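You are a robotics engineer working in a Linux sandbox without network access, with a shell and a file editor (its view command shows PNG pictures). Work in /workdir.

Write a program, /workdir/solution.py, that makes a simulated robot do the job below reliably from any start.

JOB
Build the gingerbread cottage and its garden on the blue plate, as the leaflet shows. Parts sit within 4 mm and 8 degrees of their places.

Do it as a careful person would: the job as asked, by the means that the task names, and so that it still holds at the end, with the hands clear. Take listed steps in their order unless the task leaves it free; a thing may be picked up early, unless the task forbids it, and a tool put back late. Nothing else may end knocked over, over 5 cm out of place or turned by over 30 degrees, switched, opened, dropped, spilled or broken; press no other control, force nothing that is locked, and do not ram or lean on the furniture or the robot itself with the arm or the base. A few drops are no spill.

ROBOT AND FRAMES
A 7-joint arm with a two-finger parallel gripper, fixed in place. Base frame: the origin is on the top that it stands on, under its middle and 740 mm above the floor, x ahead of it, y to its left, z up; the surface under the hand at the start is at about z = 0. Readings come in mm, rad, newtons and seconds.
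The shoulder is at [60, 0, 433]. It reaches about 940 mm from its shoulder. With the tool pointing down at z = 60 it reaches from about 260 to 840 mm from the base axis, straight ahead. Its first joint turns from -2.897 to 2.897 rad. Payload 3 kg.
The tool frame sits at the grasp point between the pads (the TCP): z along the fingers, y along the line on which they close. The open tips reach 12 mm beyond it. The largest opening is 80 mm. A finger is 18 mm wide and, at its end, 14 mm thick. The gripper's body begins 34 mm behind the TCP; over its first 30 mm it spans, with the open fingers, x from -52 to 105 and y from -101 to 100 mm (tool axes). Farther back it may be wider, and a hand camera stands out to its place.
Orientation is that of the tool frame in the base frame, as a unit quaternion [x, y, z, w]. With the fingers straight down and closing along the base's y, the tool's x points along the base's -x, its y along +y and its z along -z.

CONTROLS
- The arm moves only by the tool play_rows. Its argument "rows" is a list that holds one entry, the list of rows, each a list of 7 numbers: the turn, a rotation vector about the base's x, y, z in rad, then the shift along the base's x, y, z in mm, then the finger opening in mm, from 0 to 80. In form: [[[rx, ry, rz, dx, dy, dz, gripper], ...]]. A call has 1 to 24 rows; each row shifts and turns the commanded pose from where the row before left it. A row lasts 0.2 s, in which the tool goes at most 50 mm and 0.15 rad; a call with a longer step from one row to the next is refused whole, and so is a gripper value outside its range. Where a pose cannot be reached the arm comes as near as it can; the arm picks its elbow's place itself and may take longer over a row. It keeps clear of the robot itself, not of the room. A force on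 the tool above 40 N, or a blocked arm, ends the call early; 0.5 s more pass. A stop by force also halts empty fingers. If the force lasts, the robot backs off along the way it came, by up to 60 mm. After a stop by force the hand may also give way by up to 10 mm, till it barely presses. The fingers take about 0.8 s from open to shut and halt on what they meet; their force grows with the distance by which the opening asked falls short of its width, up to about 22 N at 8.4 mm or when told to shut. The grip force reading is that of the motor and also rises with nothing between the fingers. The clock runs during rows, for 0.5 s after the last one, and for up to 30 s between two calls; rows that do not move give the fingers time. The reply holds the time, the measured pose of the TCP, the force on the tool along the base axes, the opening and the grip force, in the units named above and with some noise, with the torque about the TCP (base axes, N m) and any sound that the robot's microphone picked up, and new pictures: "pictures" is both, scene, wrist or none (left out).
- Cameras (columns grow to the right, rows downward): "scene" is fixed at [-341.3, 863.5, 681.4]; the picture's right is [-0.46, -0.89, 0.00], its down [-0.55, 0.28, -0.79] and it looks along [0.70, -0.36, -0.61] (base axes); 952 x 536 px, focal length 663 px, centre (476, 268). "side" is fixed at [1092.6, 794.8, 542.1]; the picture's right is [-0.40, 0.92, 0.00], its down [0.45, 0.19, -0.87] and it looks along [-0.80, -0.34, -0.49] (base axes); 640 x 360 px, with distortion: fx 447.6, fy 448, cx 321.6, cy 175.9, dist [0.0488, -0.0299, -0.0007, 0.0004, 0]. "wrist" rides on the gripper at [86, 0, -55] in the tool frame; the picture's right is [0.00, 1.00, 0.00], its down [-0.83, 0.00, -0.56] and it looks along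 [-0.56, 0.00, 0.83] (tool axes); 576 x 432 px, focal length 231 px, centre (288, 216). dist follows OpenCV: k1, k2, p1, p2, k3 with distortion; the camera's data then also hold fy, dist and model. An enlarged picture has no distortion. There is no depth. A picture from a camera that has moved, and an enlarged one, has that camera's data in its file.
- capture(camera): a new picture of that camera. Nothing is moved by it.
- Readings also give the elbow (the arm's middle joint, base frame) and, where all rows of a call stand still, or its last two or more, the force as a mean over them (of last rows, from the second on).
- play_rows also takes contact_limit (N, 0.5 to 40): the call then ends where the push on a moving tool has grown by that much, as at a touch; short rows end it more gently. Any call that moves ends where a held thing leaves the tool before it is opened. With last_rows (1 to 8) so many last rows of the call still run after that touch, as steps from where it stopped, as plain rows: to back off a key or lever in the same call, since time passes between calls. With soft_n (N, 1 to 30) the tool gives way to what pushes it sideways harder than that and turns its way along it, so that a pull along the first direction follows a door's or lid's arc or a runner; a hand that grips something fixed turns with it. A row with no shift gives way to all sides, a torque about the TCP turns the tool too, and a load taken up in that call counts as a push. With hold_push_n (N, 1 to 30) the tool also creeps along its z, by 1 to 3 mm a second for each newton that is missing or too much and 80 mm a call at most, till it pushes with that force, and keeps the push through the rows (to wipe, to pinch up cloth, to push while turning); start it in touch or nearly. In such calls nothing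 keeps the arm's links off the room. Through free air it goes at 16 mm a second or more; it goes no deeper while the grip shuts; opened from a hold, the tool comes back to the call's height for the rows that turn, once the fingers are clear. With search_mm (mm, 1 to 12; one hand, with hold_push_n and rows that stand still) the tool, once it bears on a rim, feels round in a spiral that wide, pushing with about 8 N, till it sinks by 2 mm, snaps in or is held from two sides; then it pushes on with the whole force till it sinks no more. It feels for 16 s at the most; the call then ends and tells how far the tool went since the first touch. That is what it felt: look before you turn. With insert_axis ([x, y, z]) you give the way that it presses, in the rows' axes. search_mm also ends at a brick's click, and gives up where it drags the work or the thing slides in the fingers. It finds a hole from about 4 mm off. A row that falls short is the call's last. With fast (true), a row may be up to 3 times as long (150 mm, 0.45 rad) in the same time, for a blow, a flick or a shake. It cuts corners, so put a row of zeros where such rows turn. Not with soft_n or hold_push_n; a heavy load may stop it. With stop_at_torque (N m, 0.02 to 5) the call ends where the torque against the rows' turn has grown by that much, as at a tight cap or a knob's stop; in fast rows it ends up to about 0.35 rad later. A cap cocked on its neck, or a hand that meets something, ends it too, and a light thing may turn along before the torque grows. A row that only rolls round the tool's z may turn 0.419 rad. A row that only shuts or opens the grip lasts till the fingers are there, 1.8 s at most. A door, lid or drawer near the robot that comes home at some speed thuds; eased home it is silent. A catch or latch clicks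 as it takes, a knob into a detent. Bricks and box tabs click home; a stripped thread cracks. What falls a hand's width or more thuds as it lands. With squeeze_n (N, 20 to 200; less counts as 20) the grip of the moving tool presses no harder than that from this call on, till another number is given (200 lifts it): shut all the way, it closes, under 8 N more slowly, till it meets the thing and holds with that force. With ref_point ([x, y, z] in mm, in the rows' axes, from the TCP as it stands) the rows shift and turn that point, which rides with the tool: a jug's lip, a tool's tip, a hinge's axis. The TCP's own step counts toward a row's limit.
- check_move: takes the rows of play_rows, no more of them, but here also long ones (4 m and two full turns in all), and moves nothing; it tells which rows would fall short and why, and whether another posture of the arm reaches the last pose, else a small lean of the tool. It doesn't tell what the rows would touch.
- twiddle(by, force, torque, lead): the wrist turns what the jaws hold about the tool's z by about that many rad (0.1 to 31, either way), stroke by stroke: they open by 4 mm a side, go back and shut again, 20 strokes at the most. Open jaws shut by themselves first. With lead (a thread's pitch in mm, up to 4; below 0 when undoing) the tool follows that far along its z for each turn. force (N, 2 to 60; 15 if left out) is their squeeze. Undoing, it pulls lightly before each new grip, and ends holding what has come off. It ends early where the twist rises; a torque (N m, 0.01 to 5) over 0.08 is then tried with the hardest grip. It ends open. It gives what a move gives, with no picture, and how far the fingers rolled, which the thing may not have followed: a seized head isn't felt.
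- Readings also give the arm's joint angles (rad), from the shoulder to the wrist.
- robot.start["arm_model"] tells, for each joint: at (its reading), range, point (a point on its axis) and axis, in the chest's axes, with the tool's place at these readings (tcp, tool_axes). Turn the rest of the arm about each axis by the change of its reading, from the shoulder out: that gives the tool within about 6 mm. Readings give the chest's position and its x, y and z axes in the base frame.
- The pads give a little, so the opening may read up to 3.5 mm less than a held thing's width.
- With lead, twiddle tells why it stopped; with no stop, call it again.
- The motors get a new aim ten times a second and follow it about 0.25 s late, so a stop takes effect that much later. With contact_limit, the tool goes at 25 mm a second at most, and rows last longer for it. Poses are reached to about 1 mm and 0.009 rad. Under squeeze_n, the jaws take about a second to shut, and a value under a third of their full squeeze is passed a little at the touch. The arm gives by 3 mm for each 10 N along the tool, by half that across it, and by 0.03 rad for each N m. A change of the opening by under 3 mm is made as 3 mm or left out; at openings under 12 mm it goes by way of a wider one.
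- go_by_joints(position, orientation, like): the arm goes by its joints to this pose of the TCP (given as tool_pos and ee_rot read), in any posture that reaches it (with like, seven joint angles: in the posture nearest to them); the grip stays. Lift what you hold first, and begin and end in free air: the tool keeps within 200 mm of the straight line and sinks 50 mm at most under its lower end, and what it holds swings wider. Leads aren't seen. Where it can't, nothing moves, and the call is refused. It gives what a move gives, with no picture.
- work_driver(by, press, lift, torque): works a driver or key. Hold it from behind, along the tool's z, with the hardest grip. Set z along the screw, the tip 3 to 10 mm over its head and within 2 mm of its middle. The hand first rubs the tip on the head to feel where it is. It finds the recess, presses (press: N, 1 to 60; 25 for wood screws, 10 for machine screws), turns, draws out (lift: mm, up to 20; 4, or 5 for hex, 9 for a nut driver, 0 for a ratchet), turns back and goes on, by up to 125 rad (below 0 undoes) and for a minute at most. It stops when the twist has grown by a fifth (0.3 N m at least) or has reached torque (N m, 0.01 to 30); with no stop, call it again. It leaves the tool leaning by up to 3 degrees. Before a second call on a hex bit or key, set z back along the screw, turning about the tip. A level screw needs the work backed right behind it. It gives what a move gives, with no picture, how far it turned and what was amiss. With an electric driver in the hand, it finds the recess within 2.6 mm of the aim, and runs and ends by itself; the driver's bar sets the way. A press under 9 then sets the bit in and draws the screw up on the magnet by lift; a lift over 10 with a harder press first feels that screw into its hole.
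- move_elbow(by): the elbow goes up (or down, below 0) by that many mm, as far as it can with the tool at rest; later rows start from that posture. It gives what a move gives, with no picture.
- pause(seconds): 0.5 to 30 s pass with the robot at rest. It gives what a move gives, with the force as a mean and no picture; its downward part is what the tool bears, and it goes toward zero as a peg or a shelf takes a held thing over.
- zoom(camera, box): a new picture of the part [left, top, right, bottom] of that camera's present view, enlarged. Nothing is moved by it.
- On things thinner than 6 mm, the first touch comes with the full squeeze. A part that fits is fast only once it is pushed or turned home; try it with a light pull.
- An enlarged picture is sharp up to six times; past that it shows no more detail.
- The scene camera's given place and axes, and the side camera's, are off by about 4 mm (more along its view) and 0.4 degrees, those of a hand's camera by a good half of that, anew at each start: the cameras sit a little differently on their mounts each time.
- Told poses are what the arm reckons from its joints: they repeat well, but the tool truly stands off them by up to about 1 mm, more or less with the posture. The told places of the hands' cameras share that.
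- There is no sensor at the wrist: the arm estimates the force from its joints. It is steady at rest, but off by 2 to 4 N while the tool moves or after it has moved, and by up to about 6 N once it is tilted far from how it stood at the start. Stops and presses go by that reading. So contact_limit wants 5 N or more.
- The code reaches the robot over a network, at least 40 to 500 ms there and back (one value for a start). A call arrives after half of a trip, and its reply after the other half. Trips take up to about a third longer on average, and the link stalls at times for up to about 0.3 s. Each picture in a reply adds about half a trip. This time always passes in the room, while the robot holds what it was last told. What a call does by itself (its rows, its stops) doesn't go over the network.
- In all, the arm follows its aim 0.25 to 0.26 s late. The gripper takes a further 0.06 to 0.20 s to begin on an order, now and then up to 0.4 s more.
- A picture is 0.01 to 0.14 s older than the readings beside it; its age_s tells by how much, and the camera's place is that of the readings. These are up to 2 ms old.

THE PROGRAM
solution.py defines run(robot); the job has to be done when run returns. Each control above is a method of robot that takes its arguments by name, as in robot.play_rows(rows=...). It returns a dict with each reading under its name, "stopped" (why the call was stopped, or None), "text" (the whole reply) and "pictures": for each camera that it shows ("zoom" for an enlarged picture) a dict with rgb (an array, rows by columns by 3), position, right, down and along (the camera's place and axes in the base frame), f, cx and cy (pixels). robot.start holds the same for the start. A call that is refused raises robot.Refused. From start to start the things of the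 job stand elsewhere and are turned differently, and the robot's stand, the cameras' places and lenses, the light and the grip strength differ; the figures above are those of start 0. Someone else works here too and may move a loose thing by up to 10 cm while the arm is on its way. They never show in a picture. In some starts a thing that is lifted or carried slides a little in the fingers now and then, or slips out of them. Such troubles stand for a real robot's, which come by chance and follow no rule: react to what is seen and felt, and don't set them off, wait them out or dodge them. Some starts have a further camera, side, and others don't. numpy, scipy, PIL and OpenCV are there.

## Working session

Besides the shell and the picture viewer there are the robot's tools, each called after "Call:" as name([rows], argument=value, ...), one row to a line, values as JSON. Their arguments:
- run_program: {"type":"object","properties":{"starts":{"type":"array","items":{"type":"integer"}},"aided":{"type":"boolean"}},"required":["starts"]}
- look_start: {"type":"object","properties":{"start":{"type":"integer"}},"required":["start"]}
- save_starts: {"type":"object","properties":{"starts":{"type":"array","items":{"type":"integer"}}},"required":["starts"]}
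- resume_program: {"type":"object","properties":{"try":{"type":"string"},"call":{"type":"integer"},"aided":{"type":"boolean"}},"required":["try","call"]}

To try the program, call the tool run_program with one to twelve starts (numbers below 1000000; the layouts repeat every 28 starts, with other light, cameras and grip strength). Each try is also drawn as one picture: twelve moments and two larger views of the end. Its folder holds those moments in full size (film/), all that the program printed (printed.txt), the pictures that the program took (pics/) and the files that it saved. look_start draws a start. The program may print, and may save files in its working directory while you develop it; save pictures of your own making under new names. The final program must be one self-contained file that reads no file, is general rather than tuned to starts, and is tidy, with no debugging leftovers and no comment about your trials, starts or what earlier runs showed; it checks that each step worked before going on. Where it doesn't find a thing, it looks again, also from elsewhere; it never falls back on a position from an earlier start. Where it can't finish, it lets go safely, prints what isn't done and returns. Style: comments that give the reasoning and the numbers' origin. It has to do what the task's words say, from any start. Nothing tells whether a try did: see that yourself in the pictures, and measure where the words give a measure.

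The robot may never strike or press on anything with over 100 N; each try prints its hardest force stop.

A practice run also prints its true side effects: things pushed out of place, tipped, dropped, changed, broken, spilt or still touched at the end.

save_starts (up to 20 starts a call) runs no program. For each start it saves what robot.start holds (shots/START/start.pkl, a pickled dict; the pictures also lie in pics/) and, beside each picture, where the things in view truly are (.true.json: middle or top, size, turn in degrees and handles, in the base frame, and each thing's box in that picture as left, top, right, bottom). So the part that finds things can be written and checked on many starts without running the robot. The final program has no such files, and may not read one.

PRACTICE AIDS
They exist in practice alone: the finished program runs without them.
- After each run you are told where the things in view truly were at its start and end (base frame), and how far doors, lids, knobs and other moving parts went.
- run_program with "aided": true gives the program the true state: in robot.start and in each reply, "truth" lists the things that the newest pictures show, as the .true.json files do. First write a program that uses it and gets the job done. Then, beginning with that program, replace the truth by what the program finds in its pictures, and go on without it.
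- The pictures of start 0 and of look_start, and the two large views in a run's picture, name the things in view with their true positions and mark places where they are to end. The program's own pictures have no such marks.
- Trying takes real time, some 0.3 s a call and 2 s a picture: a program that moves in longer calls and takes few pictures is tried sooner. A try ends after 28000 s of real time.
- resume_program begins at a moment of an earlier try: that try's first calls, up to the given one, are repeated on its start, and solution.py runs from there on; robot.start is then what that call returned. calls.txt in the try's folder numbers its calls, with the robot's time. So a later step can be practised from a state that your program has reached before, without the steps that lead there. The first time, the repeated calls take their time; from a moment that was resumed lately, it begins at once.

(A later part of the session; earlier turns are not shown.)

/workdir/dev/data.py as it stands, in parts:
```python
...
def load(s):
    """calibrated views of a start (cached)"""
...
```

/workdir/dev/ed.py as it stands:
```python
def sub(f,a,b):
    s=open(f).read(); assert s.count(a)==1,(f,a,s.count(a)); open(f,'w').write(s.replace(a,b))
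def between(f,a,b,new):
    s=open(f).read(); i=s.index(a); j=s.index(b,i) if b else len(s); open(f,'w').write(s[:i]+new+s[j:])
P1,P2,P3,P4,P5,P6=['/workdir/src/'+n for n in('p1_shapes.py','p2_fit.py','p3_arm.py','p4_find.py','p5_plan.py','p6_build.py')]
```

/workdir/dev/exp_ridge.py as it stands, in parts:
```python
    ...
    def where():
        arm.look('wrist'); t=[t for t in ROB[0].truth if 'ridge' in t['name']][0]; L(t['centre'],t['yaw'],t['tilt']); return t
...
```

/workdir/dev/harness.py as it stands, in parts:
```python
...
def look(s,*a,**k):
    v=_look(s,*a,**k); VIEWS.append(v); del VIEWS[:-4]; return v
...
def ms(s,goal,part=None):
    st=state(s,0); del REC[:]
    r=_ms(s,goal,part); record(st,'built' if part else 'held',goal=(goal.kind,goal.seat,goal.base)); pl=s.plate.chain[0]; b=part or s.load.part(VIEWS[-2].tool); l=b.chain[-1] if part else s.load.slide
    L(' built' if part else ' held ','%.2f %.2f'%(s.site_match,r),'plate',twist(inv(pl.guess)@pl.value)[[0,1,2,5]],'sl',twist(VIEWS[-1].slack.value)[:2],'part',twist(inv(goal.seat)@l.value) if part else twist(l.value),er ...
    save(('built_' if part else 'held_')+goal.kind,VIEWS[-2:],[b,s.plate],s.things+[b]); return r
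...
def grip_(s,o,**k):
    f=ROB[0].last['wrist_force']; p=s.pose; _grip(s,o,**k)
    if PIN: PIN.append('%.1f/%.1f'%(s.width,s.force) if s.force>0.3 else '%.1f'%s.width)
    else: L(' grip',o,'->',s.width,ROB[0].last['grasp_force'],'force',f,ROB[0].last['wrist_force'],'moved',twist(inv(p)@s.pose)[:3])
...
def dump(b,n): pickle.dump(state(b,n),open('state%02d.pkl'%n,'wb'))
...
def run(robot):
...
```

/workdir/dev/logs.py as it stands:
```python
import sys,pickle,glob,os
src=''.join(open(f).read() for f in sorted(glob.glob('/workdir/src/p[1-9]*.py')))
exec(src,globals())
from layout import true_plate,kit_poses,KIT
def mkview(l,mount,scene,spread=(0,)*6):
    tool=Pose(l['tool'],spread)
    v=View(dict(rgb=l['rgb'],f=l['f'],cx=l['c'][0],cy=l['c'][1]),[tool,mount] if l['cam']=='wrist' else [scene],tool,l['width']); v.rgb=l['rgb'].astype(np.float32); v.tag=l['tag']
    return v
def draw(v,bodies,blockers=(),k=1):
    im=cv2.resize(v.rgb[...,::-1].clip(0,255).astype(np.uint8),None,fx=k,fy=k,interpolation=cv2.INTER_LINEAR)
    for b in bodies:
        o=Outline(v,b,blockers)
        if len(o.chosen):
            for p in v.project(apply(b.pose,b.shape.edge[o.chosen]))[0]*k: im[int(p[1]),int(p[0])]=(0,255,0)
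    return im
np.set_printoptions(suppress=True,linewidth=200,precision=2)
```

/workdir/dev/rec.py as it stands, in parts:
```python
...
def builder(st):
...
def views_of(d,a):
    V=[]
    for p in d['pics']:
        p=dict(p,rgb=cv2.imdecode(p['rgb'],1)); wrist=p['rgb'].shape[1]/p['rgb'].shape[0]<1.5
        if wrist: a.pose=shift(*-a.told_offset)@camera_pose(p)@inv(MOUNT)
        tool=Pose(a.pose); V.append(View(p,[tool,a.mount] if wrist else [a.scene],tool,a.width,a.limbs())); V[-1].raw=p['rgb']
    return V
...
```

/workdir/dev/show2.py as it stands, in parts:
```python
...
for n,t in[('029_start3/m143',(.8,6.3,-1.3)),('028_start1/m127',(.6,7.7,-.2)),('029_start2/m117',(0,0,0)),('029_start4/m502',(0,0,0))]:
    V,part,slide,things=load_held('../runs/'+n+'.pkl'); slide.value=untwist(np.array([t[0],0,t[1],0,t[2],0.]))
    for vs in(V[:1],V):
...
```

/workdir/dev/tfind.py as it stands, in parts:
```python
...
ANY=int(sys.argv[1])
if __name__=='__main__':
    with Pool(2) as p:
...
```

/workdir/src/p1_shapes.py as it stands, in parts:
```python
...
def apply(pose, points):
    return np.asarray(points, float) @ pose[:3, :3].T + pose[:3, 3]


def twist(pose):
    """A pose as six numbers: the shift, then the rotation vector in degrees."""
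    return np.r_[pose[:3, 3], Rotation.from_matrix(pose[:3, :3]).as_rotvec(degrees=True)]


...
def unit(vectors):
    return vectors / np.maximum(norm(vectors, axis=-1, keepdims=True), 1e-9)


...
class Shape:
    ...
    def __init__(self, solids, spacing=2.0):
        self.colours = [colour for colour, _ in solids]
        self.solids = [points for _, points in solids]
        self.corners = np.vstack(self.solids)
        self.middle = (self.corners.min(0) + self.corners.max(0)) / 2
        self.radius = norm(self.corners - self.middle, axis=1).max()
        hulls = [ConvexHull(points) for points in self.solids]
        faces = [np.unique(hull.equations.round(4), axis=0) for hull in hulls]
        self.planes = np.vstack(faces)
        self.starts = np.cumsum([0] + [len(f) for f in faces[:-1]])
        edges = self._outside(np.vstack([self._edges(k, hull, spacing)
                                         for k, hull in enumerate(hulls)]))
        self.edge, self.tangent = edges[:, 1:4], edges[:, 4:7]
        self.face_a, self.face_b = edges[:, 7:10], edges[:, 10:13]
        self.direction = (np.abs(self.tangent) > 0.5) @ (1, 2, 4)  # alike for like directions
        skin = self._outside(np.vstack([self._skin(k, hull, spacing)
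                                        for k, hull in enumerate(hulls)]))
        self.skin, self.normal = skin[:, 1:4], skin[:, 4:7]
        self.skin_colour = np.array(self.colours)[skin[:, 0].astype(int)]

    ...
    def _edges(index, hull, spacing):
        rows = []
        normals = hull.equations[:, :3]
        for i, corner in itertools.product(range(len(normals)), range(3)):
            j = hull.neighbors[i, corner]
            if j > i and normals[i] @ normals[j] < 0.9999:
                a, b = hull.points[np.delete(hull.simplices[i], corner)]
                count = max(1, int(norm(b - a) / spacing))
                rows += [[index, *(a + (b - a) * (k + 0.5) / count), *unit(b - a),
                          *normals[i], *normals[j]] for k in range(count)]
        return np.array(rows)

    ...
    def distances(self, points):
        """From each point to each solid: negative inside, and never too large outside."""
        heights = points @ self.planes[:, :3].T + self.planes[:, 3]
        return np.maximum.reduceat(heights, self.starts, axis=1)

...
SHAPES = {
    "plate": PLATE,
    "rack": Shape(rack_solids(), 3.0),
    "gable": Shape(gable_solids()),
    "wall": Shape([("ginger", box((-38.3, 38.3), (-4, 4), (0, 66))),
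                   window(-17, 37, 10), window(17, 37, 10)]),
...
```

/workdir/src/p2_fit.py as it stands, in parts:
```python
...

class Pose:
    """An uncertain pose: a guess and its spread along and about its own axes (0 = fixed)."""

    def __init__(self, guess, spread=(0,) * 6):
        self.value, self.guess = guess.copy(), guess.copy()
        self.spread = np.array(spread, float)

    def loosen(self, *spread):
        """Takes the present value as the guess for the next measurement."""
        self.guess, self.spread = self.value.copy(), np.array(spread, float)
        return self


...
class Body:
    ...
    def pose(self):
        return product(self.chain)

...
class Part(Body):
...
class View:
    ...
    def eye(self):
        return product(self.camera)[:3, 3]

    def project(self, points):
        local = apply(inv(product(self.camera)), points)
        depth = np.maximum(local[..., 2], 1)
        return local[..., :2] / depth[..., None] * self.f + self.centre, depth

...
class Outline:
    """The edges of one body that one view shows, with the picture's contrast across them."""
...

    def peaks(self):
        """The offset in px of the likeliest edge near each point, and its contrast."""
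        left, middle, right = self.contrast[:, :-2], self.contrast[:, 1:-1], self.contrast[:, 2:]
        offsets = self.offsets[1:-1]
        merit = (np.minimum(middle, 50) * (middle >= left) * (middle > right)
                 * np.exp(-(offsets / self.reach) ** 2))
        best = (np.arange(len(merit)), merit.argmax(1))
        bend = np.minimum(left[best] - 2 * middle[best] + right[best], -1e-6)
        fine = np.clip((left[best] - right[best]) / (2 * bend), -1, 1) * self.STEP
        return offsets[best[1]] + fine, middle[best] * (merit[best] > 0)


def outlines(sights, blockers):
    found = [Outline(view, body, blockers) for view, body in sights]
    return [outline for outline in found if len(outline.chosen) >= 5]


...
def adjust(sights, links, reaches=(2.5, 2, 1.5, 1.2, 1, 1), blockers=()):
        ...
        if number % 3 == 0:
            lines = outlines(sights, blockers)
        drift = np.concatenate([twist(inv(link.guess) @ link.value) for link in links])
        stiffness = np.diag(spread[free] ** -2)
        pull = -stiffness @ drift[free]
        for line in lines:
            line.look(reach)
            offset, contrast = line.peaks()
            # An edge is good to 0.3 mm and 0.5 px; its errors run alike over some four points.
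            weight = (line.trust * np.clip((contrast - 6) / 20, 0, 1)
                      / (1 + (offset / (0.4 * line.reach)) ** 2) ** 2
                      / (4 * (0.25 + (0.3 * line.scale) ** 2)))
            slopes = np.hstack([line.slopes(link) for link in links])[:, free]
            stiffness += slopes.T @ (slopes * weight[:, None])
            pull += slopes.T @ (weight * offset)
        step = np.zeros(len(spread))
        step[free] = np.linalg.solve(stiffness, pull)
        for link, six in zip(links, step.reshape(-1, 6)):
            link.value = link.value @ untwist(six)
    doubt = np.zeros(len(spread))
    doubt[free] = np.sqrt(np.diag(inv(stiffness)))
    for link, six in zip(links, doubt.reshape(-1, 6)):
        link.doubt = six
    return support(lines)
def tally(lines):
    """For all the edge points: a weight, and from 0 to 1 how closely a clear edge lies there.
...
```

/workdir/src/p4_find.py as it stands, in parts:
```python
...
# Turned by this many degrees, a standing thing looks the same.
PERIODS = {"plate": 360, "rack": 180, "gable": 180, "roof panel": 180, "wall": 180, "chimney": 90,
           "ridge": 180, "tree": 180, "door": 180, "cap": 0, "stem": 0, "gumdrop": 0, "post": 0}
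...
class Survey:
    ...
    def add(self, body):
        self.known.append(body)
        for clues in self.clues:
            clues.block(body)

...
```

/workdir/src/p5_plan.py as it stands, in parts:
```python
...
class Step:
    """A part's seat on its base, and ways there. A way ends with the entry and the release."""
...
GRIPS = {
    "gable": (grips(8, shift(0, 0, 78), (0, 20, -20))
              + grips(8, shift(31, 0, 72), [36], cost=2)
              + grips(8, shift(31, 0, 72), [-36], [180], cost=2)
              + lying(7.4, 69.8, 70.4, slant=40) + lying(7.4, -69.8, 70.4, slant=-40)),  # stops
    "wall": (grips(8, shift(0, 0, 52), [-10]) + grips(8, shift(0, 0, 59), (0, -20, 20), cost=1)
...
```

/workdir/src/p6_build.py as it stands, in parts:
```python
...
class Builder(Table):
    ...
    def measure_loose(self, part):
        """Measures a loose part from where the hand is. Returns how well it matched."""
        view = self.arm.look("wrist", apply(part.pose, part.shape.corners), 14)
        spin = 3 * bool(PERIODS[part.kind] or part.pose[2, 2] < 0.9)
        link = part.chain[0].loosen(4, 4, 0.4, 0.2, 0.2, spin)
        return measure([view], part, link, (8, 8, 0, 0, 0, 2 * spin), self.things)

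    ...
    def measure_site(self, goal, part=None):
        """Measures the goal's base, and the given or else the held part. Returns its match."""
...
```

View /workdir/dev/a.jpg

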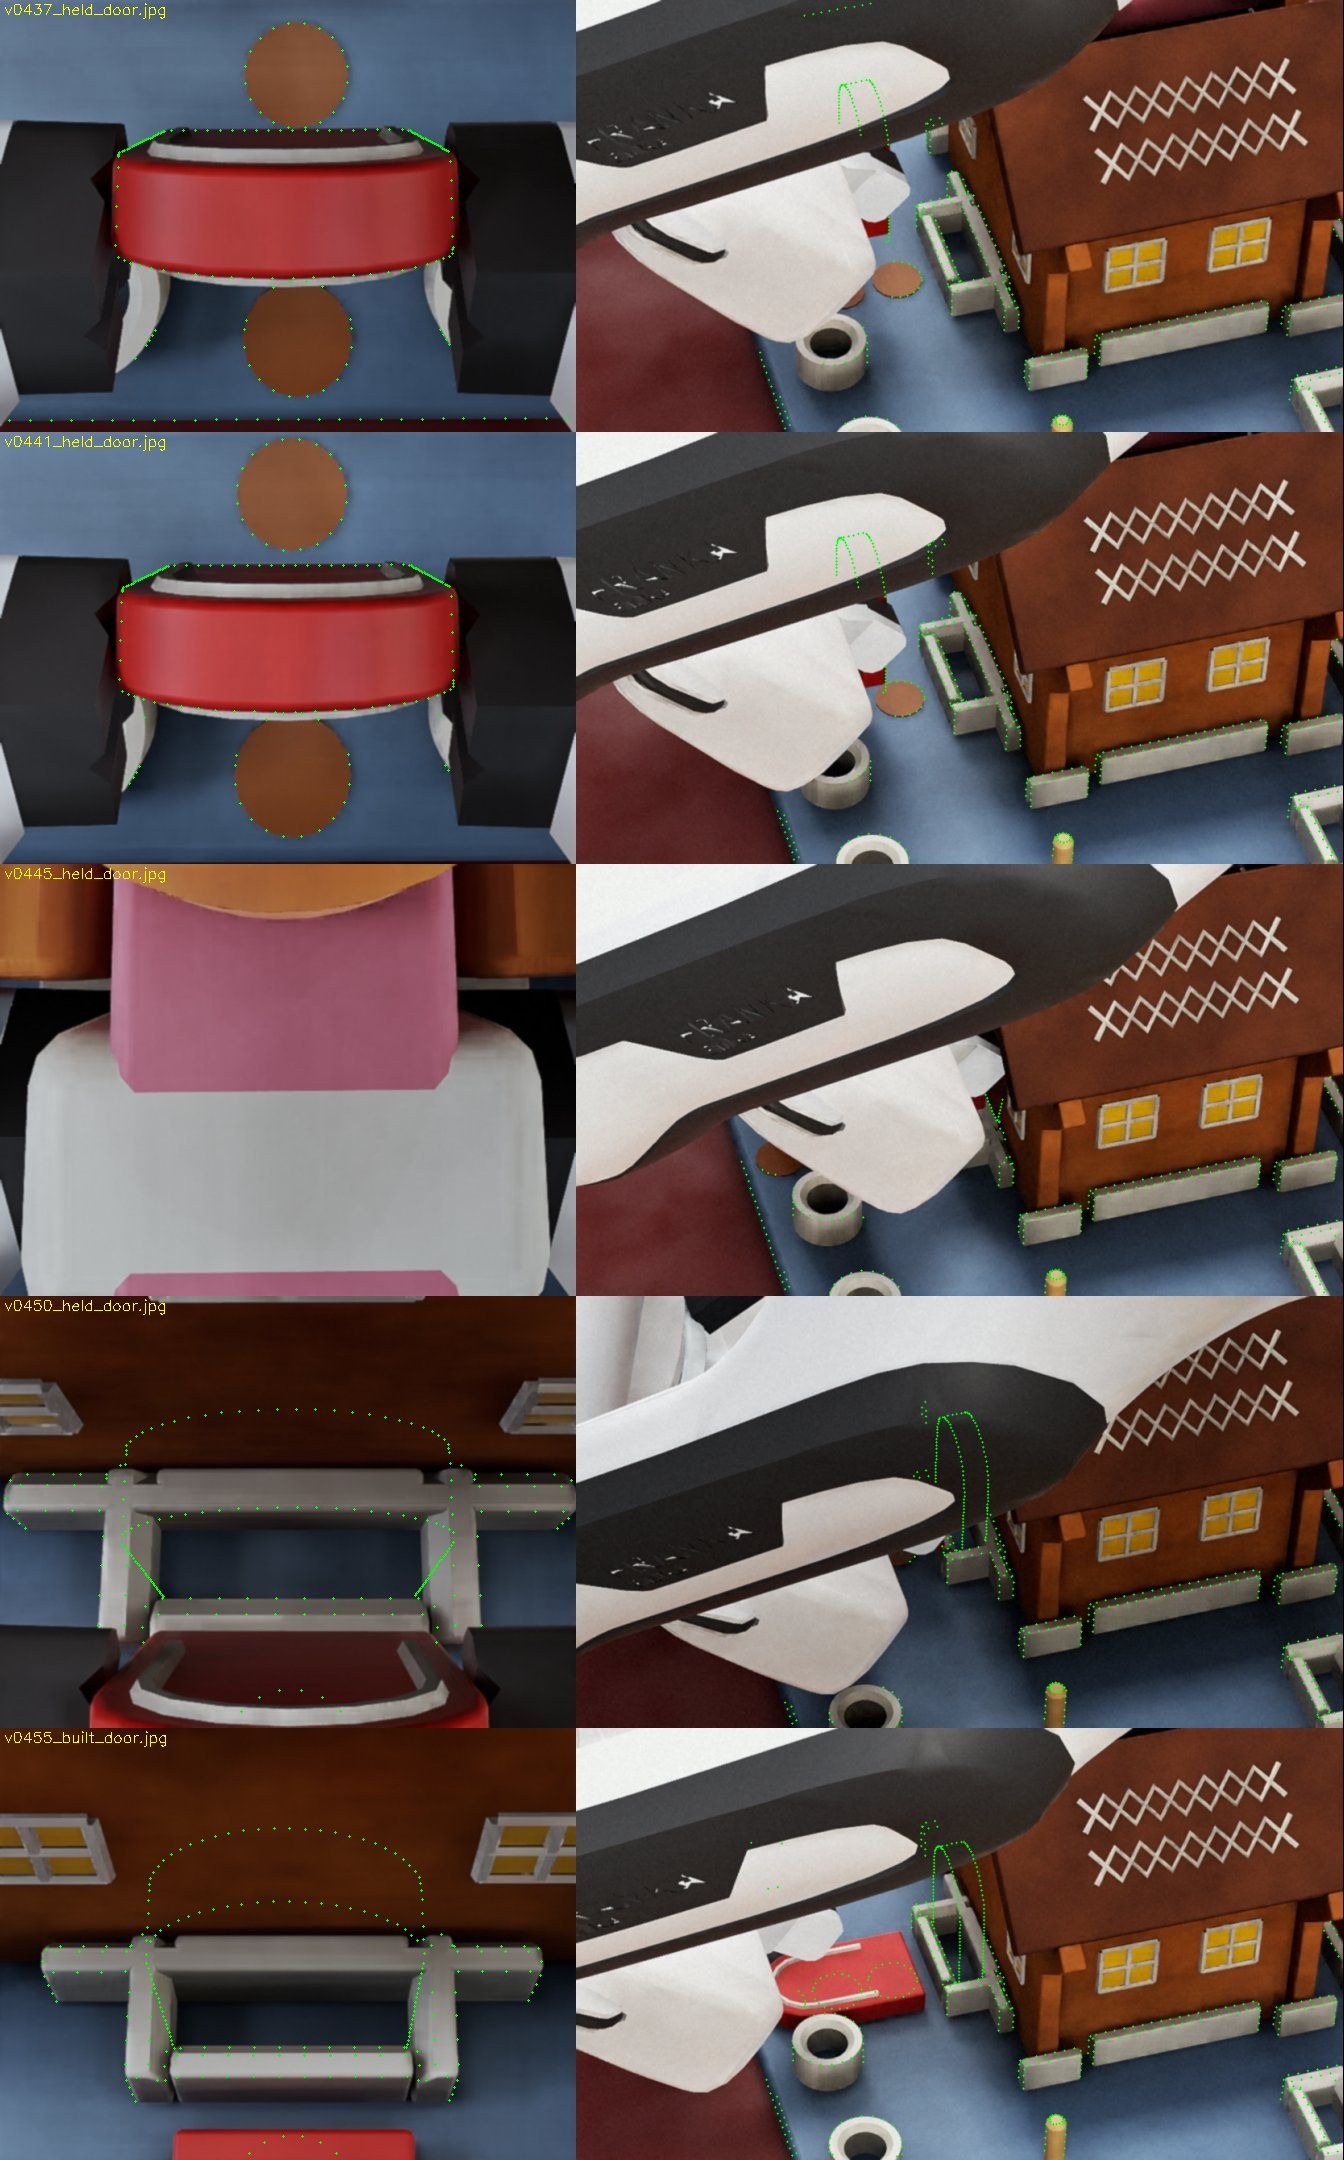

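```bash
cd /workdir/dev && cat > teval.py <<'EOF'
from rec import *
from multiprocessing import Pool
import collections,re
def truth_of(d,part):
    c=apply(part.pose,part.shape.middle); T=[t for tr in d['truths'][-len(d['pics']):] if tr for t in (tr['things'] if isinstance(tr,dict) else tr) if part.kind in t['name']]
    if not T: return None
    t=min(T,key=lambda t:norm(t['centre']-c))
    return t if norm(t['centre']-c)<45 else None
def replay(f,reset=True):
    d=pickle.load(open(f,'rb')); b=builder(d['st']); V=views_of(d,b.arm); q=list(V); b.arm.look=lambda *a,**k:q.pop(0)
    if d['tag']=='loose':
        part=b.loose[d['st']['n']]; p0=part.pose; m=b.measure_loose(part)
    else:
        k,seat,base=d['goal']; goal=Step(k,seat,[],base)
        if d['tag']=='held':
            if reset: b.load.slide.value=b.load.slide.guess=np.eye(4)
            p0=b.load.part(V[1].tool).pose; m=b.measure_site(goal); part=b.load.part(V[1].tool)
        else:
            part=Part(k,*b.base(goal).chain,Pose(seat)); p0=part.pose; m=b.measure_site(goal,part)
    return d,b,V,part,p0,m
def job(f):
    t0=time.time(); d,b,V,part,p0,m=replay(f); t=truth_of(d,part); mid=part.shape.middle
    tilt=lambda p:np.degrees(np.arccos(min(1,p[2,2])))
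    r=dict(f=f[8:-4],tag=d['tag'],kind=part.kind,m=m,t=time.time()-t0,move=norm(apply(part.pose,mid)-apply(p0,mid)),turn=norm(twist(inv(p0)@part.pose)[3:]),site=getattr(b,'site_match',0),tw=twist(b.load.slide.value) if d['tag']=='held' else twist(inv(p0)@part.pose))
    if t: r.update(e=t['centre']-apply(part.pose,mid),e0=t['centre']-apply(p0,mid),et=t['tilt']-tilt(part.pose),et0=t['tilt']-tilt(p0))
    return r
if __name__=='__main__':
    tags=sys.argv[1].split(','); kinds=sys.argv[3].split(',') if len(sys.argv)>3 else None
    F=[]
    for f in sorted(glob.glob('../runs/'+sys.argv[2]+'/v*_*.jpg')):
        g=re.match(r'(.*)/v(\d+)_(\w+?)_(\w+)',f)
        if g and g[3] in tags and (not kinds or g[4] in kinds): F.append(f'{g[1]}/m{g[2]}.pkl')
    with Pool(2) as p: R=p.map(job,F,4)
    pickle.dump(R,open('eval.pkl','wb'))
    for tag in tags:
        for k in GRIPS:
            A=[r for r in R if r['tag']==tag and r['kind']==k]
            if not A: continue
            Q=[r for r in A if 'e' not in r or (norm(r['e0'])<2.5 and abs(r['et0'])<3)]; S=[r for r in A if not any(r is q for q in Q)]
            pc=lambda v:'%.1f/%.1f'%(np.median(v),np.max(v)) if len(v) else '-'
            print('%-5s %-7s n%3d match %.2f/%.2f move %s turn %s'%(tag,k[:7],len(Q),np.nanmedian([r['m'] for r in Q]),np.nanmin([r['m'] for r in Q]),pc([r['move'] for r in Q]),pc([r['turn'] for r in Q])),
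                  'mean',np.mean([r['tw'] for r in Q],0)[[0,2,4]].round(1),'| slid n%d err %s tilt %s'%(len(S),pc([norm(r['e']) for r in S]),pc([abs(r['et']) for r in S])) if S else '')
    print('t %.1f'%np.mean([r['t'] for r in R]),'bad:',[(r['f'][4:].replace('start','s').replace('/m',':'),round(float(r['move']))) for r in R if (norm(r['e'])>3.2 or abs(r['et'])>4 if 'e' in r else r['move']>3)][:30])
EOF
OMP_NUM_THREADS=1 python3 teval.py held,built,loose '031_*'
```

```text
held  gable   n 15 match 0.79/0.64 move 0.5/1.1 turn 1.0/1.7 mean [ 0.2 -0.2 -0.4] | slid n9 err 1.4/8.7 tilt 0.5/1.1
held  wall    n 65 match 0.66/0.38 move 1.8/11.1 turn 1.2/3.2 mean [-0.2  1.8 -0.6] | slid n21 err 9.0/21.6 tilt 2.8/11.8
held  roof pa n  9 match 0.62/0.53 move 0.6/15.8 turn 1.4/2.9 mean [-1.1  1.2 -0.9] | slid n6 err 4.1/4.4 tilt 0.6/1.1
held  ridge   n  6 match 0.84/0.73 move 1.0/1.5 turn 0.5/0.7 mean [-0.2 -1.1  0.2] 
held  gumdrop n  9 match 0.97/0.90 move 0.5/1.2 turn 0.4/1.1 mean [ 0.1 -0.3  0.5] 
held  chimney n  5 match 0.69/0.59 move 1.3/4.9 turn 0.8/1.3 mean [-1.1  1.2  0.6] | slid n4 err 2.3/3.2 tilt 0.4/0.9
held  door    n  8 match 0.93/0.87 move 1.2/3.6 turn 0.4/0.9 mean [-1.   0.9  0.1] | slid n4 err 3.1/18.1 tilt 0.3/7.5
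held  tree    n  9 match 0.90/0.65 move 0.4/0.9 turn 0.7/1.3 mean [ 0.1 -0.2 -0.7] | slid n15 err 1.4/3.0 tilt 0.8/3.8
held  post    n 27 match 0.94/0.73 move 0.7/2.0 turn 0.9/2.5 mean [-0.2  0.4 -1. ] | slid n3 err 2.4/2.6 tilt 0.2/1.9
held  stem    n  6 match 0.94/0.90 move 0.8/1.0 turn 0.5/3.5 mean [-0.2  0.2  1.2] 
held  cap     n  3 match 0.89/0.85 move 0.9/0.9 turn 0.3/1.1 mean [ 0.8 -0.4 -0.5] 
built gable   n  8 match 0.91/0.79 move 0.8/1.3 turn 0.4/0.8 mean [-0.4 -0.5  0.2] 
built wall    n  7 match 0.88/0.82 move 0.7/1.0 turn 0.8/1.8 mean [ 0.8  0.  -0.7] | slid n1 err 17.4/17.4 tilt 0.6/0.6
built roof pa n  4 match 0.84/0.77 move 0.8/1.5 turn 0.5/1.4 mean [ 0.1 -0.7  0.2] | slid n1 err 3.0/3.0 tilt 0.8/0.8
built ridge   n  2 match 0.61/0.35 move 0.7/0.7 turn 1.9/1.9 mean [-0.2  0.2  0.3] 
built gumdrop n  3 match 0.99/0.99 move 1.1/1.6 turn 1.0/1.2 mean [ 0.9  0.5 -0.2] 
built chimney n  3 match 0.72/0.69 move 0.3/0.9 turn 0.6/0.9 mean [ 0.2 -0.3 -0.1] 
built door    n  3 match 0.93/0.26 move 0.4/0.7 turn 0.4/1.2 mean [ 0.1 -0.4 -0.6] 
built tree    n  5 match 0.93/0.83 move 0.7/1.0 turn 0.7/1.1 mean [ 0.2 -0.3 -0.5] 
built post    n  9 match 0.92/0.76 move 0.7/1.2 turn 0.6/1.2 mean [ 0.1  0.4 -0.2] 
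built stem    n  1 match 1.00/1.00 move 1.4/1.4 turn 0.3/0.3 mean [-0.   1.3  0.3] 
built cap     n  1 match 0.98/0.98 move 1.5/1.5 turn 0.2/0.2 mean [ 0.2  1.5 -0.1] 
loose gable   n 24 match 0.96/0.86 move 0.5/1.5 turn 0.1/0.3 mean [-0.2 -0.  -0. ] 
loose wall    n 25 match 0.98/0.61 move 0.9/3.7 turn 0.1/1.6 mean [ 0.2 -0.1 -0. ] | slid n2 err 6.3/9.5 tilt 0.0/0.1
loose roof pa n  9 match 0.98/0.95 move 0.4/1.4 turn 0.1/0.2 mean [ 0.4 -0.2  0. ] | slid n6 err 3.8/4.4 tilt 0.1/0.2
loose ridge   n  7 match 0.92/0.17 move 0.6/0.9 turn 0.1/0.4 mean [ 0.1  0.  -0. ] 
loose gumdrop n 10 match 1.00/0.00 move 0.5/1.0 turn 0.0/0.0 mean [-0.3  0.3  0. ] 
loose chimney n  9 match 0.76/0.63 move 0.7/1.3 turn 1.0/1.8 mean [ 0.2 -0.3 -0. ] 
loose door    n  6 match 0.91/0.80 move 0.4/0.9 turn 0.6/2.3 mean [-0.1 -0.2 -0. ] | slid n3 err 4.1/4.3 tilt 0.0/0.0
loose tree    n 15 match 0.95/0.89 move 0.4/0.9 turn 0.2/2.0 mean [-0.1 -0.  -0. ] | slid n6 err 3.7/3.8 tilt 0.0/0.1
loose post    n 35 match 0.99/0.85 move 0.3/1.3 turn 0.0/0.1 mean [ 0.1 -0.  -0. ] 
loose stem    n  6 match 1.00/0.97 move 0.4/1.0 turn 0.0/0.1 mean [ 0.   0.3 -0. ] 
loose cap     n  3 match 1.00/1.00 move 0.6/0.7 turn 0.0/0.0 mean [0.3 0.4 0. ] 
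t 0.4 bad: [('s1:0128', 3), ('s1:0132', 7), ('s1:0146', 17), ('s1:0156', 3), ('s1:0167', 10), ('s1:0171', 10), ('s1:0184', 3), ('s1:0200', 11), ('s1:0216', 3), ('s1:0220', 3), ('s1:0233', 2), ('s1:0237', 2), ('s1:0245', 3), ('s1:0266', 3), ('s1:0271', 1), ('s1:0291', 4), ('s1:0293', 4), ('s1:0299', 2), ('s1:0303', 2), ('s1:0307', 5), ('s1:0311', 4), ('s1:0315', 14), ('s1:0319', 11), ('s1:0330', 14), ('s1:0334', 15), ('s1:0338', 3), ('s1:0342', 1), ('s1:0346', 9), ('s1:0350', 8), ('s1:0361', 14)]
```

```bash
cd /workdir/dev && cp -r ../src ../old/src_v2a && python3 - <<'EOF'
from ed import *
sub(P1,"""                rows += [[index, *(a + (b - a) * (k + 0.5) / count), *unit(b - a),
                          *normals[i], *normals[j]] for k in range(count)]""","""                rows += [[index, *(a + (b - a) * (k + 0.5) / count), *unit(b - a),
                          *normals[i], *normals[j], len(rows)] for k in range(count)]""")
sub(P1,"""        self.direction =""","""        self.line = np.unique(edges[:, 0] + 1j * edges[:, 13], return_inverse=True)[1]
        self.direction =""")
sub(P2,"""            # An edge is good to 0.3 mm and 0.5 px; its errors run alike over some four points.
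            weight = (line.trust * np.clip((contrast - 6) / 20, 0, 1)
                      / (1 + (offset / (0.4 * line.reach)) ** 2) ** 2
                      / (4 * (0.25 + (0.3 * line.scale) ** 2)))
            slopes = np.hstack([line.slopes(link) for link in links])[:, free]
            stiffness += slopes.T @ (slopes * weight[:, None])
            pull += slopes.T @ (weight * offset)
""","""            # A point is good to 0.2 mm and 0.7 px, and all the points of an edge share an error
            # of 0.3 mm. So a long edge does not outweigh a short one.
            weight = (line.trust * np.clip((contrast - 6) / 20, 0, 1)
                      / (1 + (offset / (0.4 * line.reach)) ** 2) ** 2
                      / (0.5 + (0.2 * line.scale) ** 2))
            edge = line.body.shape.line[line.chosen]
            weight /= 1 + np.bincount(edge, weight)[edge] * (SE * line.scale) ** 2
            slopes = np.hstack([line.slopes(link) for link in links])[:, free]
            # Shading makes a thing look 0.3 mm stouter or leaner all round. That is solved for
            # and left out, or it would be taken for a change of distance.
            swell = line.swell()
            shared = slopes.T @ (weight * swell)
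            share = shared / (weight @ swell ** 2 + SW ** -2)
            stiffness += slopes.T @ (slopes * weight[:, None]) - np.outer(share, shared)
            pull += slopes.T @ (weight * offset) - share * (weight @ (swell * offset))
""")
sub(P2,"""    def peaks(self):""","""    def swell(self):
        \"\"\"How many px each edge point moves across its edge if the body grows by 1 mm.\"\"\"
        shape = self.body.shape
        outward = unit(shape.face_a + shape.face_b)[self.chosen] @ self.body.pose[:3, :3].T
        return (self.gradient * outward).sum(1)

    def peaks(self):""")
sub(P2,"class Pose:","import os\nSE,SW=float(os.environ.get('SE',.3)),float(os.environ.get('SW',.3))\nclass Pose:")
EOF
export OMP_NUM_THREADS=1; python3 teval.py held '031_*' wall,gable,roofpanel,chimney,door | cut -c1-400
```

```text
held  gable   n 15 match 0.83/0.70 move 1.1/2.0 turn 0.4/1.7 mean [ 0.6 -0.8 -0.3] | slid n9 err 1.2/9.3 tilt 0.5/5.2
held  wall    n 64 match 0.65/0.37 move 1.3/18.7 turn 1.0/8.4 mean [-1.   0.5 -0. ] | slid n22 err 6.5/27.5 tilt 1.3/17.8
held  roof pa n  9 match 0.65/0.58 move 0.9/15.4 turn 1.1/4.1 mean [-1.9  1.8 -1.1] | slid n6 err 1.6/5.3 tilt 0.6/1.3
held  chimney n  5 match 0.72/0.64 move 1.2/1.9 turn 0.9/1.4 mean [0.1 0.4 0.6] | slid n4 err 2.3/3.5 tilt 0.4/1.4
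held  door    n  8 match 0.93/0.88 move 0.7/4.9 turn 0.5/1.0 mean [-0.8  0.8 -0. ] | slid n4 err 2.8/17.1 tilt 0.3/7.9
t 0.8 bad: [('s1:0140', 11), ('s1:0146', 18), ('s1:0167', 10), ('s1:0171', 10), ('s1:0175', 11), ('s1:0299', 22), ('s1:0303', 1), ('s1:0307', 0), ('s1:0311', 2), ('s1:0315', 12), ('s1:0319', 11), ('s1:0330', 14), ('s1:0334', 2), ('s1:0338', 1), ('s1:0342', 2), ('s1:0346', 9), ('s1:0350', 8), ('s1:0361', 15), ('s1:0365', 1), ('s1:0369', 2), ('s1:0373', 0), ('s1:0386', 1), ('s1:0390', 0), ('s1:0396'
```

```bash
cd /workdir/dev && cat > show.py <<'EOF'
from teval import *
def marks(v,part,blockers,k=2,size=440):
    o=Outline(v,part,blockers); im=v.raw[...,::-1].copy(); c=v.project(apply(part.pose,part.shape.corners))[0]
    lo=np.maximum(c.min(0)-15,0).astype(int); hi=np.minimum(c.max(0)+15,v.size).astype(int); k=size/(hi-lo).max()
    im=cv2.resize(im[lo[1]:hi[1],lo[0]:hi[0]],None,fx=k,fy=k,interpolation=cv2.INTER_CUBIC)
    if len(o.chosen)>=5:
        w,h=tally([o])
        for p,g in zip((v.project(o.points)[0]-lo)*k,h): cv2.circle(im,(int(p[0]*16),int(p[1]*16)),18,(0,255,0) if g>.2 else (255,0,255),-1,cv2.LINE_AA,4)
    return np.pad(im[:size,:size],((0,size-min(size,im.shape[0])),(0,size-min(size,im.shape[1])),(0,0)))
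if __name__=='__main__':
    ims=[]
    for a in sys.argv[1:]:
        s,n,w=a.split(':'); run=s if '_' in s else '031_s'+s; d,b,V,part,p0,m=replay('../runs/%s/m%04d.pkl'%(run.replace('_s','_start'),int(n))); print(a,'%.2f'%m,twist(inv(p0)@part.pose))
        for c in w: ims.append(marks(V[{'w':min(1,len(V)-1),'s':-1}[c]],part,b.things))
    ims+=[ims[0]*0]*(-len(ims)%3); cv2.imwrite('a.jpg',np.vstack([np.hstack(ims[i:i+3]) for i in range(0,len(ims),3)]),[1,90])
EOF
ls ../runs/031_start3 | grep built | tr '\n' ' '; python3 show.py 3:150:ws 3:80:s 3:221:ws 3:1322:s 25:211:ws 3:125:w
```

```text
v0080_built_gable.jpg v0110_built_gable.jpg v0150_built_wall.jpg v0191_built_wall.jpg v0221_built_roofpanel.jpg v1172_built_chimney.jpg v1215_built_door.jpg v1260_built_tree.jpg v1331_built_tree.jpg v1361_built_post.jpg v1390_built_post.jpg v1418_built_post.jpg v1447_built_post.jpg v1477_built_stem.jpg v1517_built_cap.jpg 3:150:ws 0.88 [ 0.87  0.46  0.05 -0.07 -0.09 -0.07]
3:80:s 0.90 [ 0.39  0.02  0.14  0.3  -0.38  0.04]
3:221:ws 0.84 [-0.46  0.34 -0.8   0.32  0.14 -0.22]
3:1322:s 0.95 [ 0.41  0.26 -0.41  0.29  0.24 -0.39]
25:211:ws 0.70 [ 4.84 -0.04  0.7   0.04 -1.65 -0.37]
3:125:w 0.75 [-0.94 -0.17  0.3  -0.07  0.31 -0.33]
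```

View /workdir/dev/a.jpg

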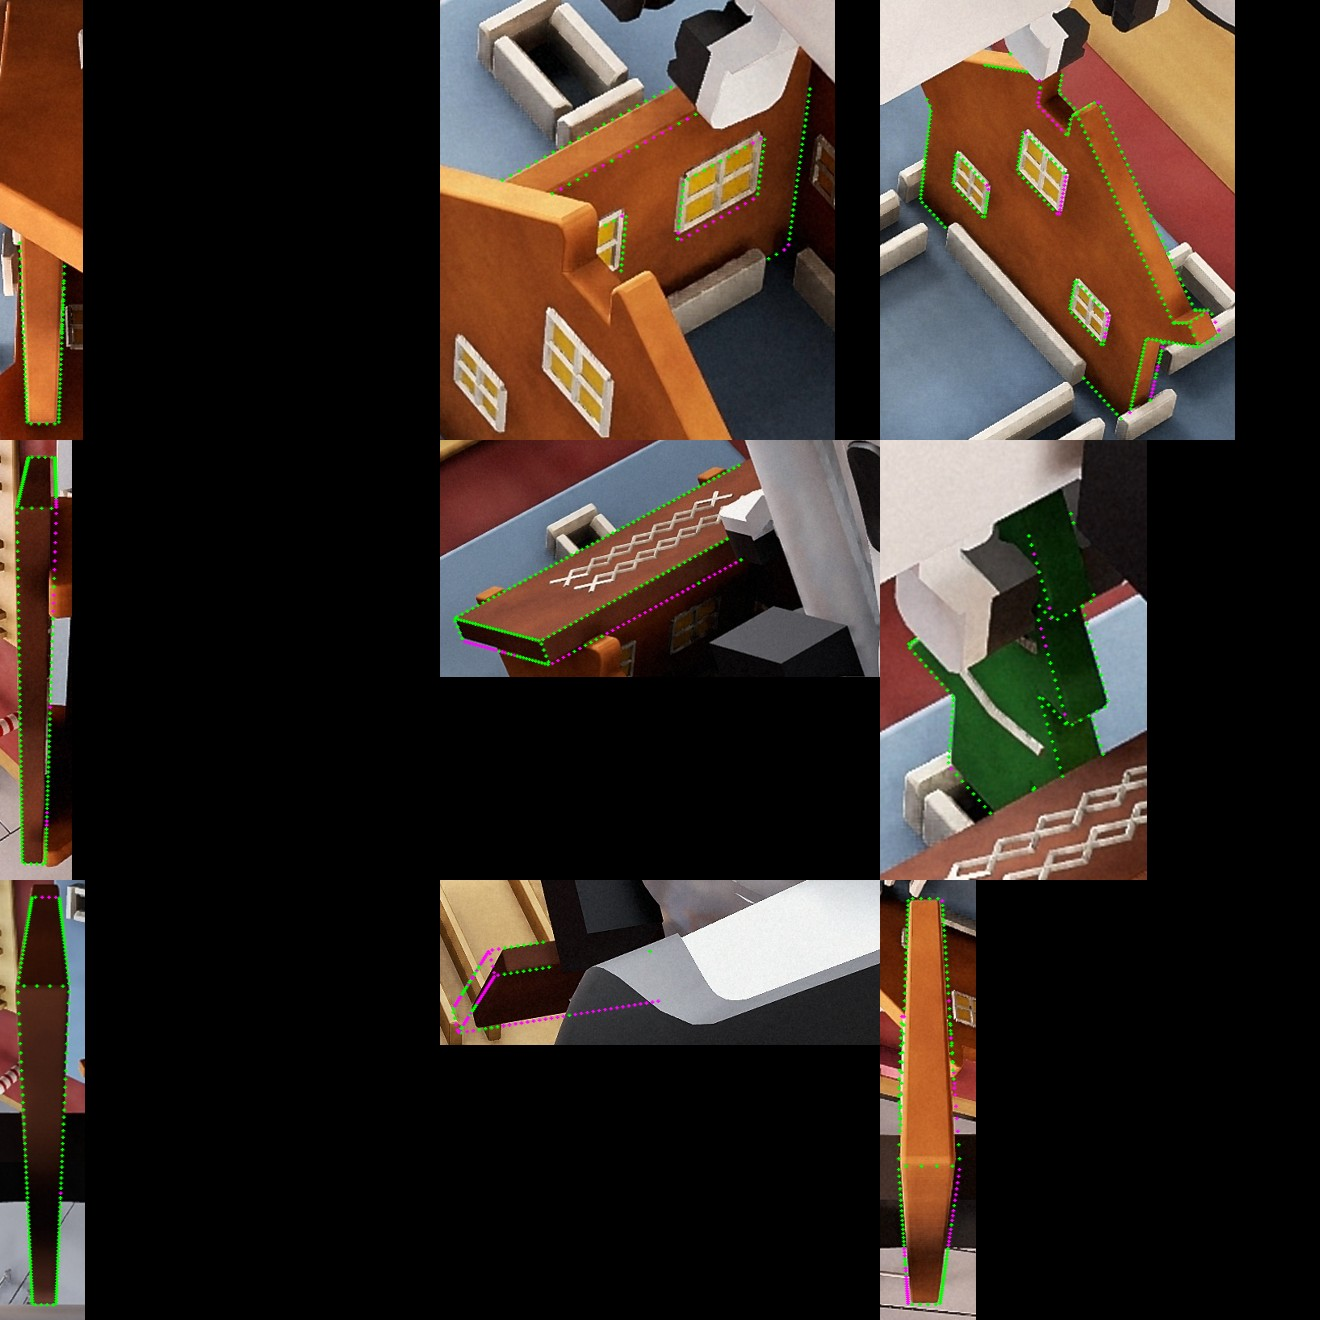

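```bash
cd /workdir/dev && cat > mfit2.py <<'EOF'
from teval import *
def keys(shape):
    out=[]
    for F in (shape.face_a,shape.face_b):
        d=(F*shape.edge).sum(1); K=[]
        for n,dd,p in zip(F,d,shape.edge):
            k=np.abs(shape.distances(p[None])[0]).argmin(); r=np.hypot(n[0],n[1])
            h=(round(r,2),round(n[2],2)) if len(shape.solids[k])>=16 and shape is not SHAPES['door'] else (round(abs(n[0]),2),round(abs(n[1]),2),round(n[2],2))
            K.append((shape.colours[k],*[float(x)+0 for x in h],round(float(dd),0)+0))
        out.append(K)
    return out
def job(f):
    d,b,V,part,p0,m=replay(f); t=truth_of(d,part)
    if not m>.6 or (t and norm(t['centre']-apply(part.pose,part.shape.middle))>2.2): return None
    link=part.chain[0] if d['tag']=='loose' else part.chain[-1] if d['tag']=='built' else b.load.slide
    sp={'loose':(1.5,1.5,.3,.2,.2,1),'built':(1,1,.3,.7,.7,1),'held':(.7,.3,.7,.5,.5,.5)}[d['tag']]
    if d['tag']=='held':
        if t and norm(t['centre']-apply(p0,part.shape.middle))>2.2: return None
    rows=[]; drift=twist(inv(link.guess)@link.value)
    if norm(drift[:3])>3: return None
    for v in V[-2:]:
        for o in outlines([(v,part)],b.things):
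            o.look(2); off,c=o.peaks(); S=part.shape; R=part.pose[:3,:3]; na,nb=S.face_a[o.chosen]@R.T,S.face_b[o.chosen]@R.T; cc=(na*nb).sum(1)[:,None]; g=o.gradient
            smooth=cc>.8; A=np.where(smooth,(na+nb)/(1+cc)/2,(na-cc*nb)/(1-cc**2+1e-9)); B=np.where(smooth,(na+nb)/(1+cc)/2,(nb-cc*na)/(1-cc**2+1e-9))
            ga,gb=(g*na).sum(1),(g*nb).sum(1); bev=np.where(o.trust==1,-np.where(abs(ga)<abs(gb),ga,gb),-(ga+gb)/2)*(cc[:,0]<.3)
            w=o.trust*np.clip((c-6)/20,0,1)/(.5+(.2*o.scale)**2); e=S.line[o.chosen]; w/=1+np.bincount(e,w)[e]*(.2*o.scale)**2
            rows.append((o.chosen,off,w,np.c_[o.slopes(link),o.slopes(v.slack)[:,:2]*(v.tool not in v.camera)],(g*A).sum(1),(g*B).sum(1),bev,np.full(len(w),o.scale)))
    return (part.kind,np.r_[sp,.7,.7],np.r_[drift,0,0],[np.concatenate(x) for x in zip(*rows)]) if rows else None
if __name__=='__main__':
    F=sorted(glob.glob('../runs/'+sys.argv[1]+'/m*.pkl'))
    with Pool(2) as p: R=[r for r in p.map(job,F,4) if r]
    for kind in sys.argv[2].split(','):
        kind=kind.replace('_',' '); S=SHAPES[kind]; Ka,Kb=keys(S); U=sorted(set(Ka+Kb)); ia,ib=np.array([U.index(k) for k in Ka]),np.array([U.index(k) for k in Kb]); n=len(U)+1
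        win=np.array([k[0]=='window' for k in Ka]); x=np.zeros(n); Rk=[r for r in R if r[0]==kind]; P=[np.zeros(8) for r in Rk]
        for it in range(8):
            H=np.eye(n)/1**2; g=np.zeros(n)
            for (_,sp,dr,(ch,off,w,J,A,B,bev,sc)),p in zip(Rk,P):
                M=np.zeros((len(ch),n)); np.add.at(M,(np.arange(len(ch)),ia[ch]),A); np.add.at(M,(np.arange(len(ch)),ib[ch]),B); M[:,-1]=bev*~win[ch]
                ww=w/(1+((off-M@x-J@p)/(sc*(1.5 if it<3 else .6)))**2)**2
                Hp=J.T@(J*ww[:,None])+np.diag(sp**-2.); C=M.T@(J*ww[:,None]); gp=J.T@(ww*off)-dr/sp**2
                p[:]=np.linalg.solve(Hp,gp-C.T@x); H+=M.T@(M*ww[:,None])-C@np.linalg.solve(Hp,C.T); g+=M.T@(ww*off)-C@np.linalg.solve(Hp,gp)
            x=np.linalg.solve(H,g)
        s=np.sqrt(np.diag(inv(H))); print(kind,len(Rk),'bevel %.2f'%x[-1]); print('   ','; '.join('%s %s %.1f'%(k[0][:3],k[1:],v) for k,v,e in zip(U,x,s) if e<.35 and (abs(v)>.25 or kind in('wall','roof panel'))).replace('.0,',',').replace(', ',',').replace('.0)',')'))
EOF
export OMP_NUM_THREADS=1; python3 mfit2.py '031_*' wall,gable,roof_panel,chimney,door,tree,ridge,post,gumdrop,stem,cap
```

```text
wall 60 bevel 1.13
    gin (0,0,-1,0) -0.1; gin (0,0,1,66) 0.5; gin (0,1,0,4) -0.2; gin (1,0,0,38) 0.1; win (0,0,-1,-27) -2.3; win (0,0,1,47) 0.4; win (0,1,0,5) -0.2; win (1,0,0,-7) -0.1; win (1,0,0,27) -0.2
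gable 45 bevel 0.76
    gin (0,0,1,108) 0.6; gin (0.62,0,0.78,89) 0.4; gin (0.64,0,0.77,89) 0.3; gin (0.65,0,0.76,97) -0.3; gin (0.7,0,-0.71,3) 0.4; gin (0.76,0,0.65,-4) 0.3; gin (0.91,0,0.42,38) -0.3; gin (1,0,0,-7) 0.4; win (0,0,-1,-62) -1.5; win (0,0,-1,-26) -1.4; win (0,0,1,42) -0.4; win (0,0,1,82) -0.3; win (1,0,0,-21) -0.6; win (1,0,0,10) -0.4; win (1,0,0,37) -0.3
roof panel 18 bevel 1.37
    bro (0,0,-1,0) -0.2; bro (0,0,1,58) 0.1; bro (0,1,0,4) -0.1; bro (1,0,0,60) 0.4
chimney 17 bevel 0.99
    whi (0,0,-1,-120) 0.9; whi (0,1,0,12) -0.3
door 11 bevel 0.61
    red (0.71,0,0.71,40) -0.4
tree 29 bevel 0.40
    gre (0,0,-1,-61) 0.3; gre (0,0,-1,-41) 0.3; gre (0,0,-1,0) -0.9; gre (0,0,1,80) 0.3; gre (1,0,0,11) -0.3
ridge 13 bevel 0.63
    pin (0,0,-1,0) -0.4; pin (0,0,1,20) 0.5; whi (0,0,-1,0) -1.0; whi (1,0,0,-50) 1.4; whi (1,0,0,58) 0.4; woo (0,1,29) 0.6; woo (0.77,0.64,-6) 0.3; woo (0.77,0.64,9) 0.3; woo (0.77,0.64,20) 0.3; woo (0.77,0.64,30) 0.3; woo (0.77,0.64,45) 0.4
post 69 bevel -0.14
    red (0,-1,-30) -0.4; red (0,-1,-21) -0.6; red (0,-1,-12) -0.6; red (0,-1,-2) -0.8; red (0,1,6) 0.6; red (0,1,16) 0.5; red (0,1,25) 0.5; red (0,1,34) 0.3; whi (0,1,40) -0.5
gumdrop 21 bevel 0.28
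    ora (0,1,18) 0.8; ora (0.99,0.16,10) 0.3
stem 13 bevel 0.03
    
cap 7 bevel -0.48
    red (0.9,0.44,20) 0.3
```

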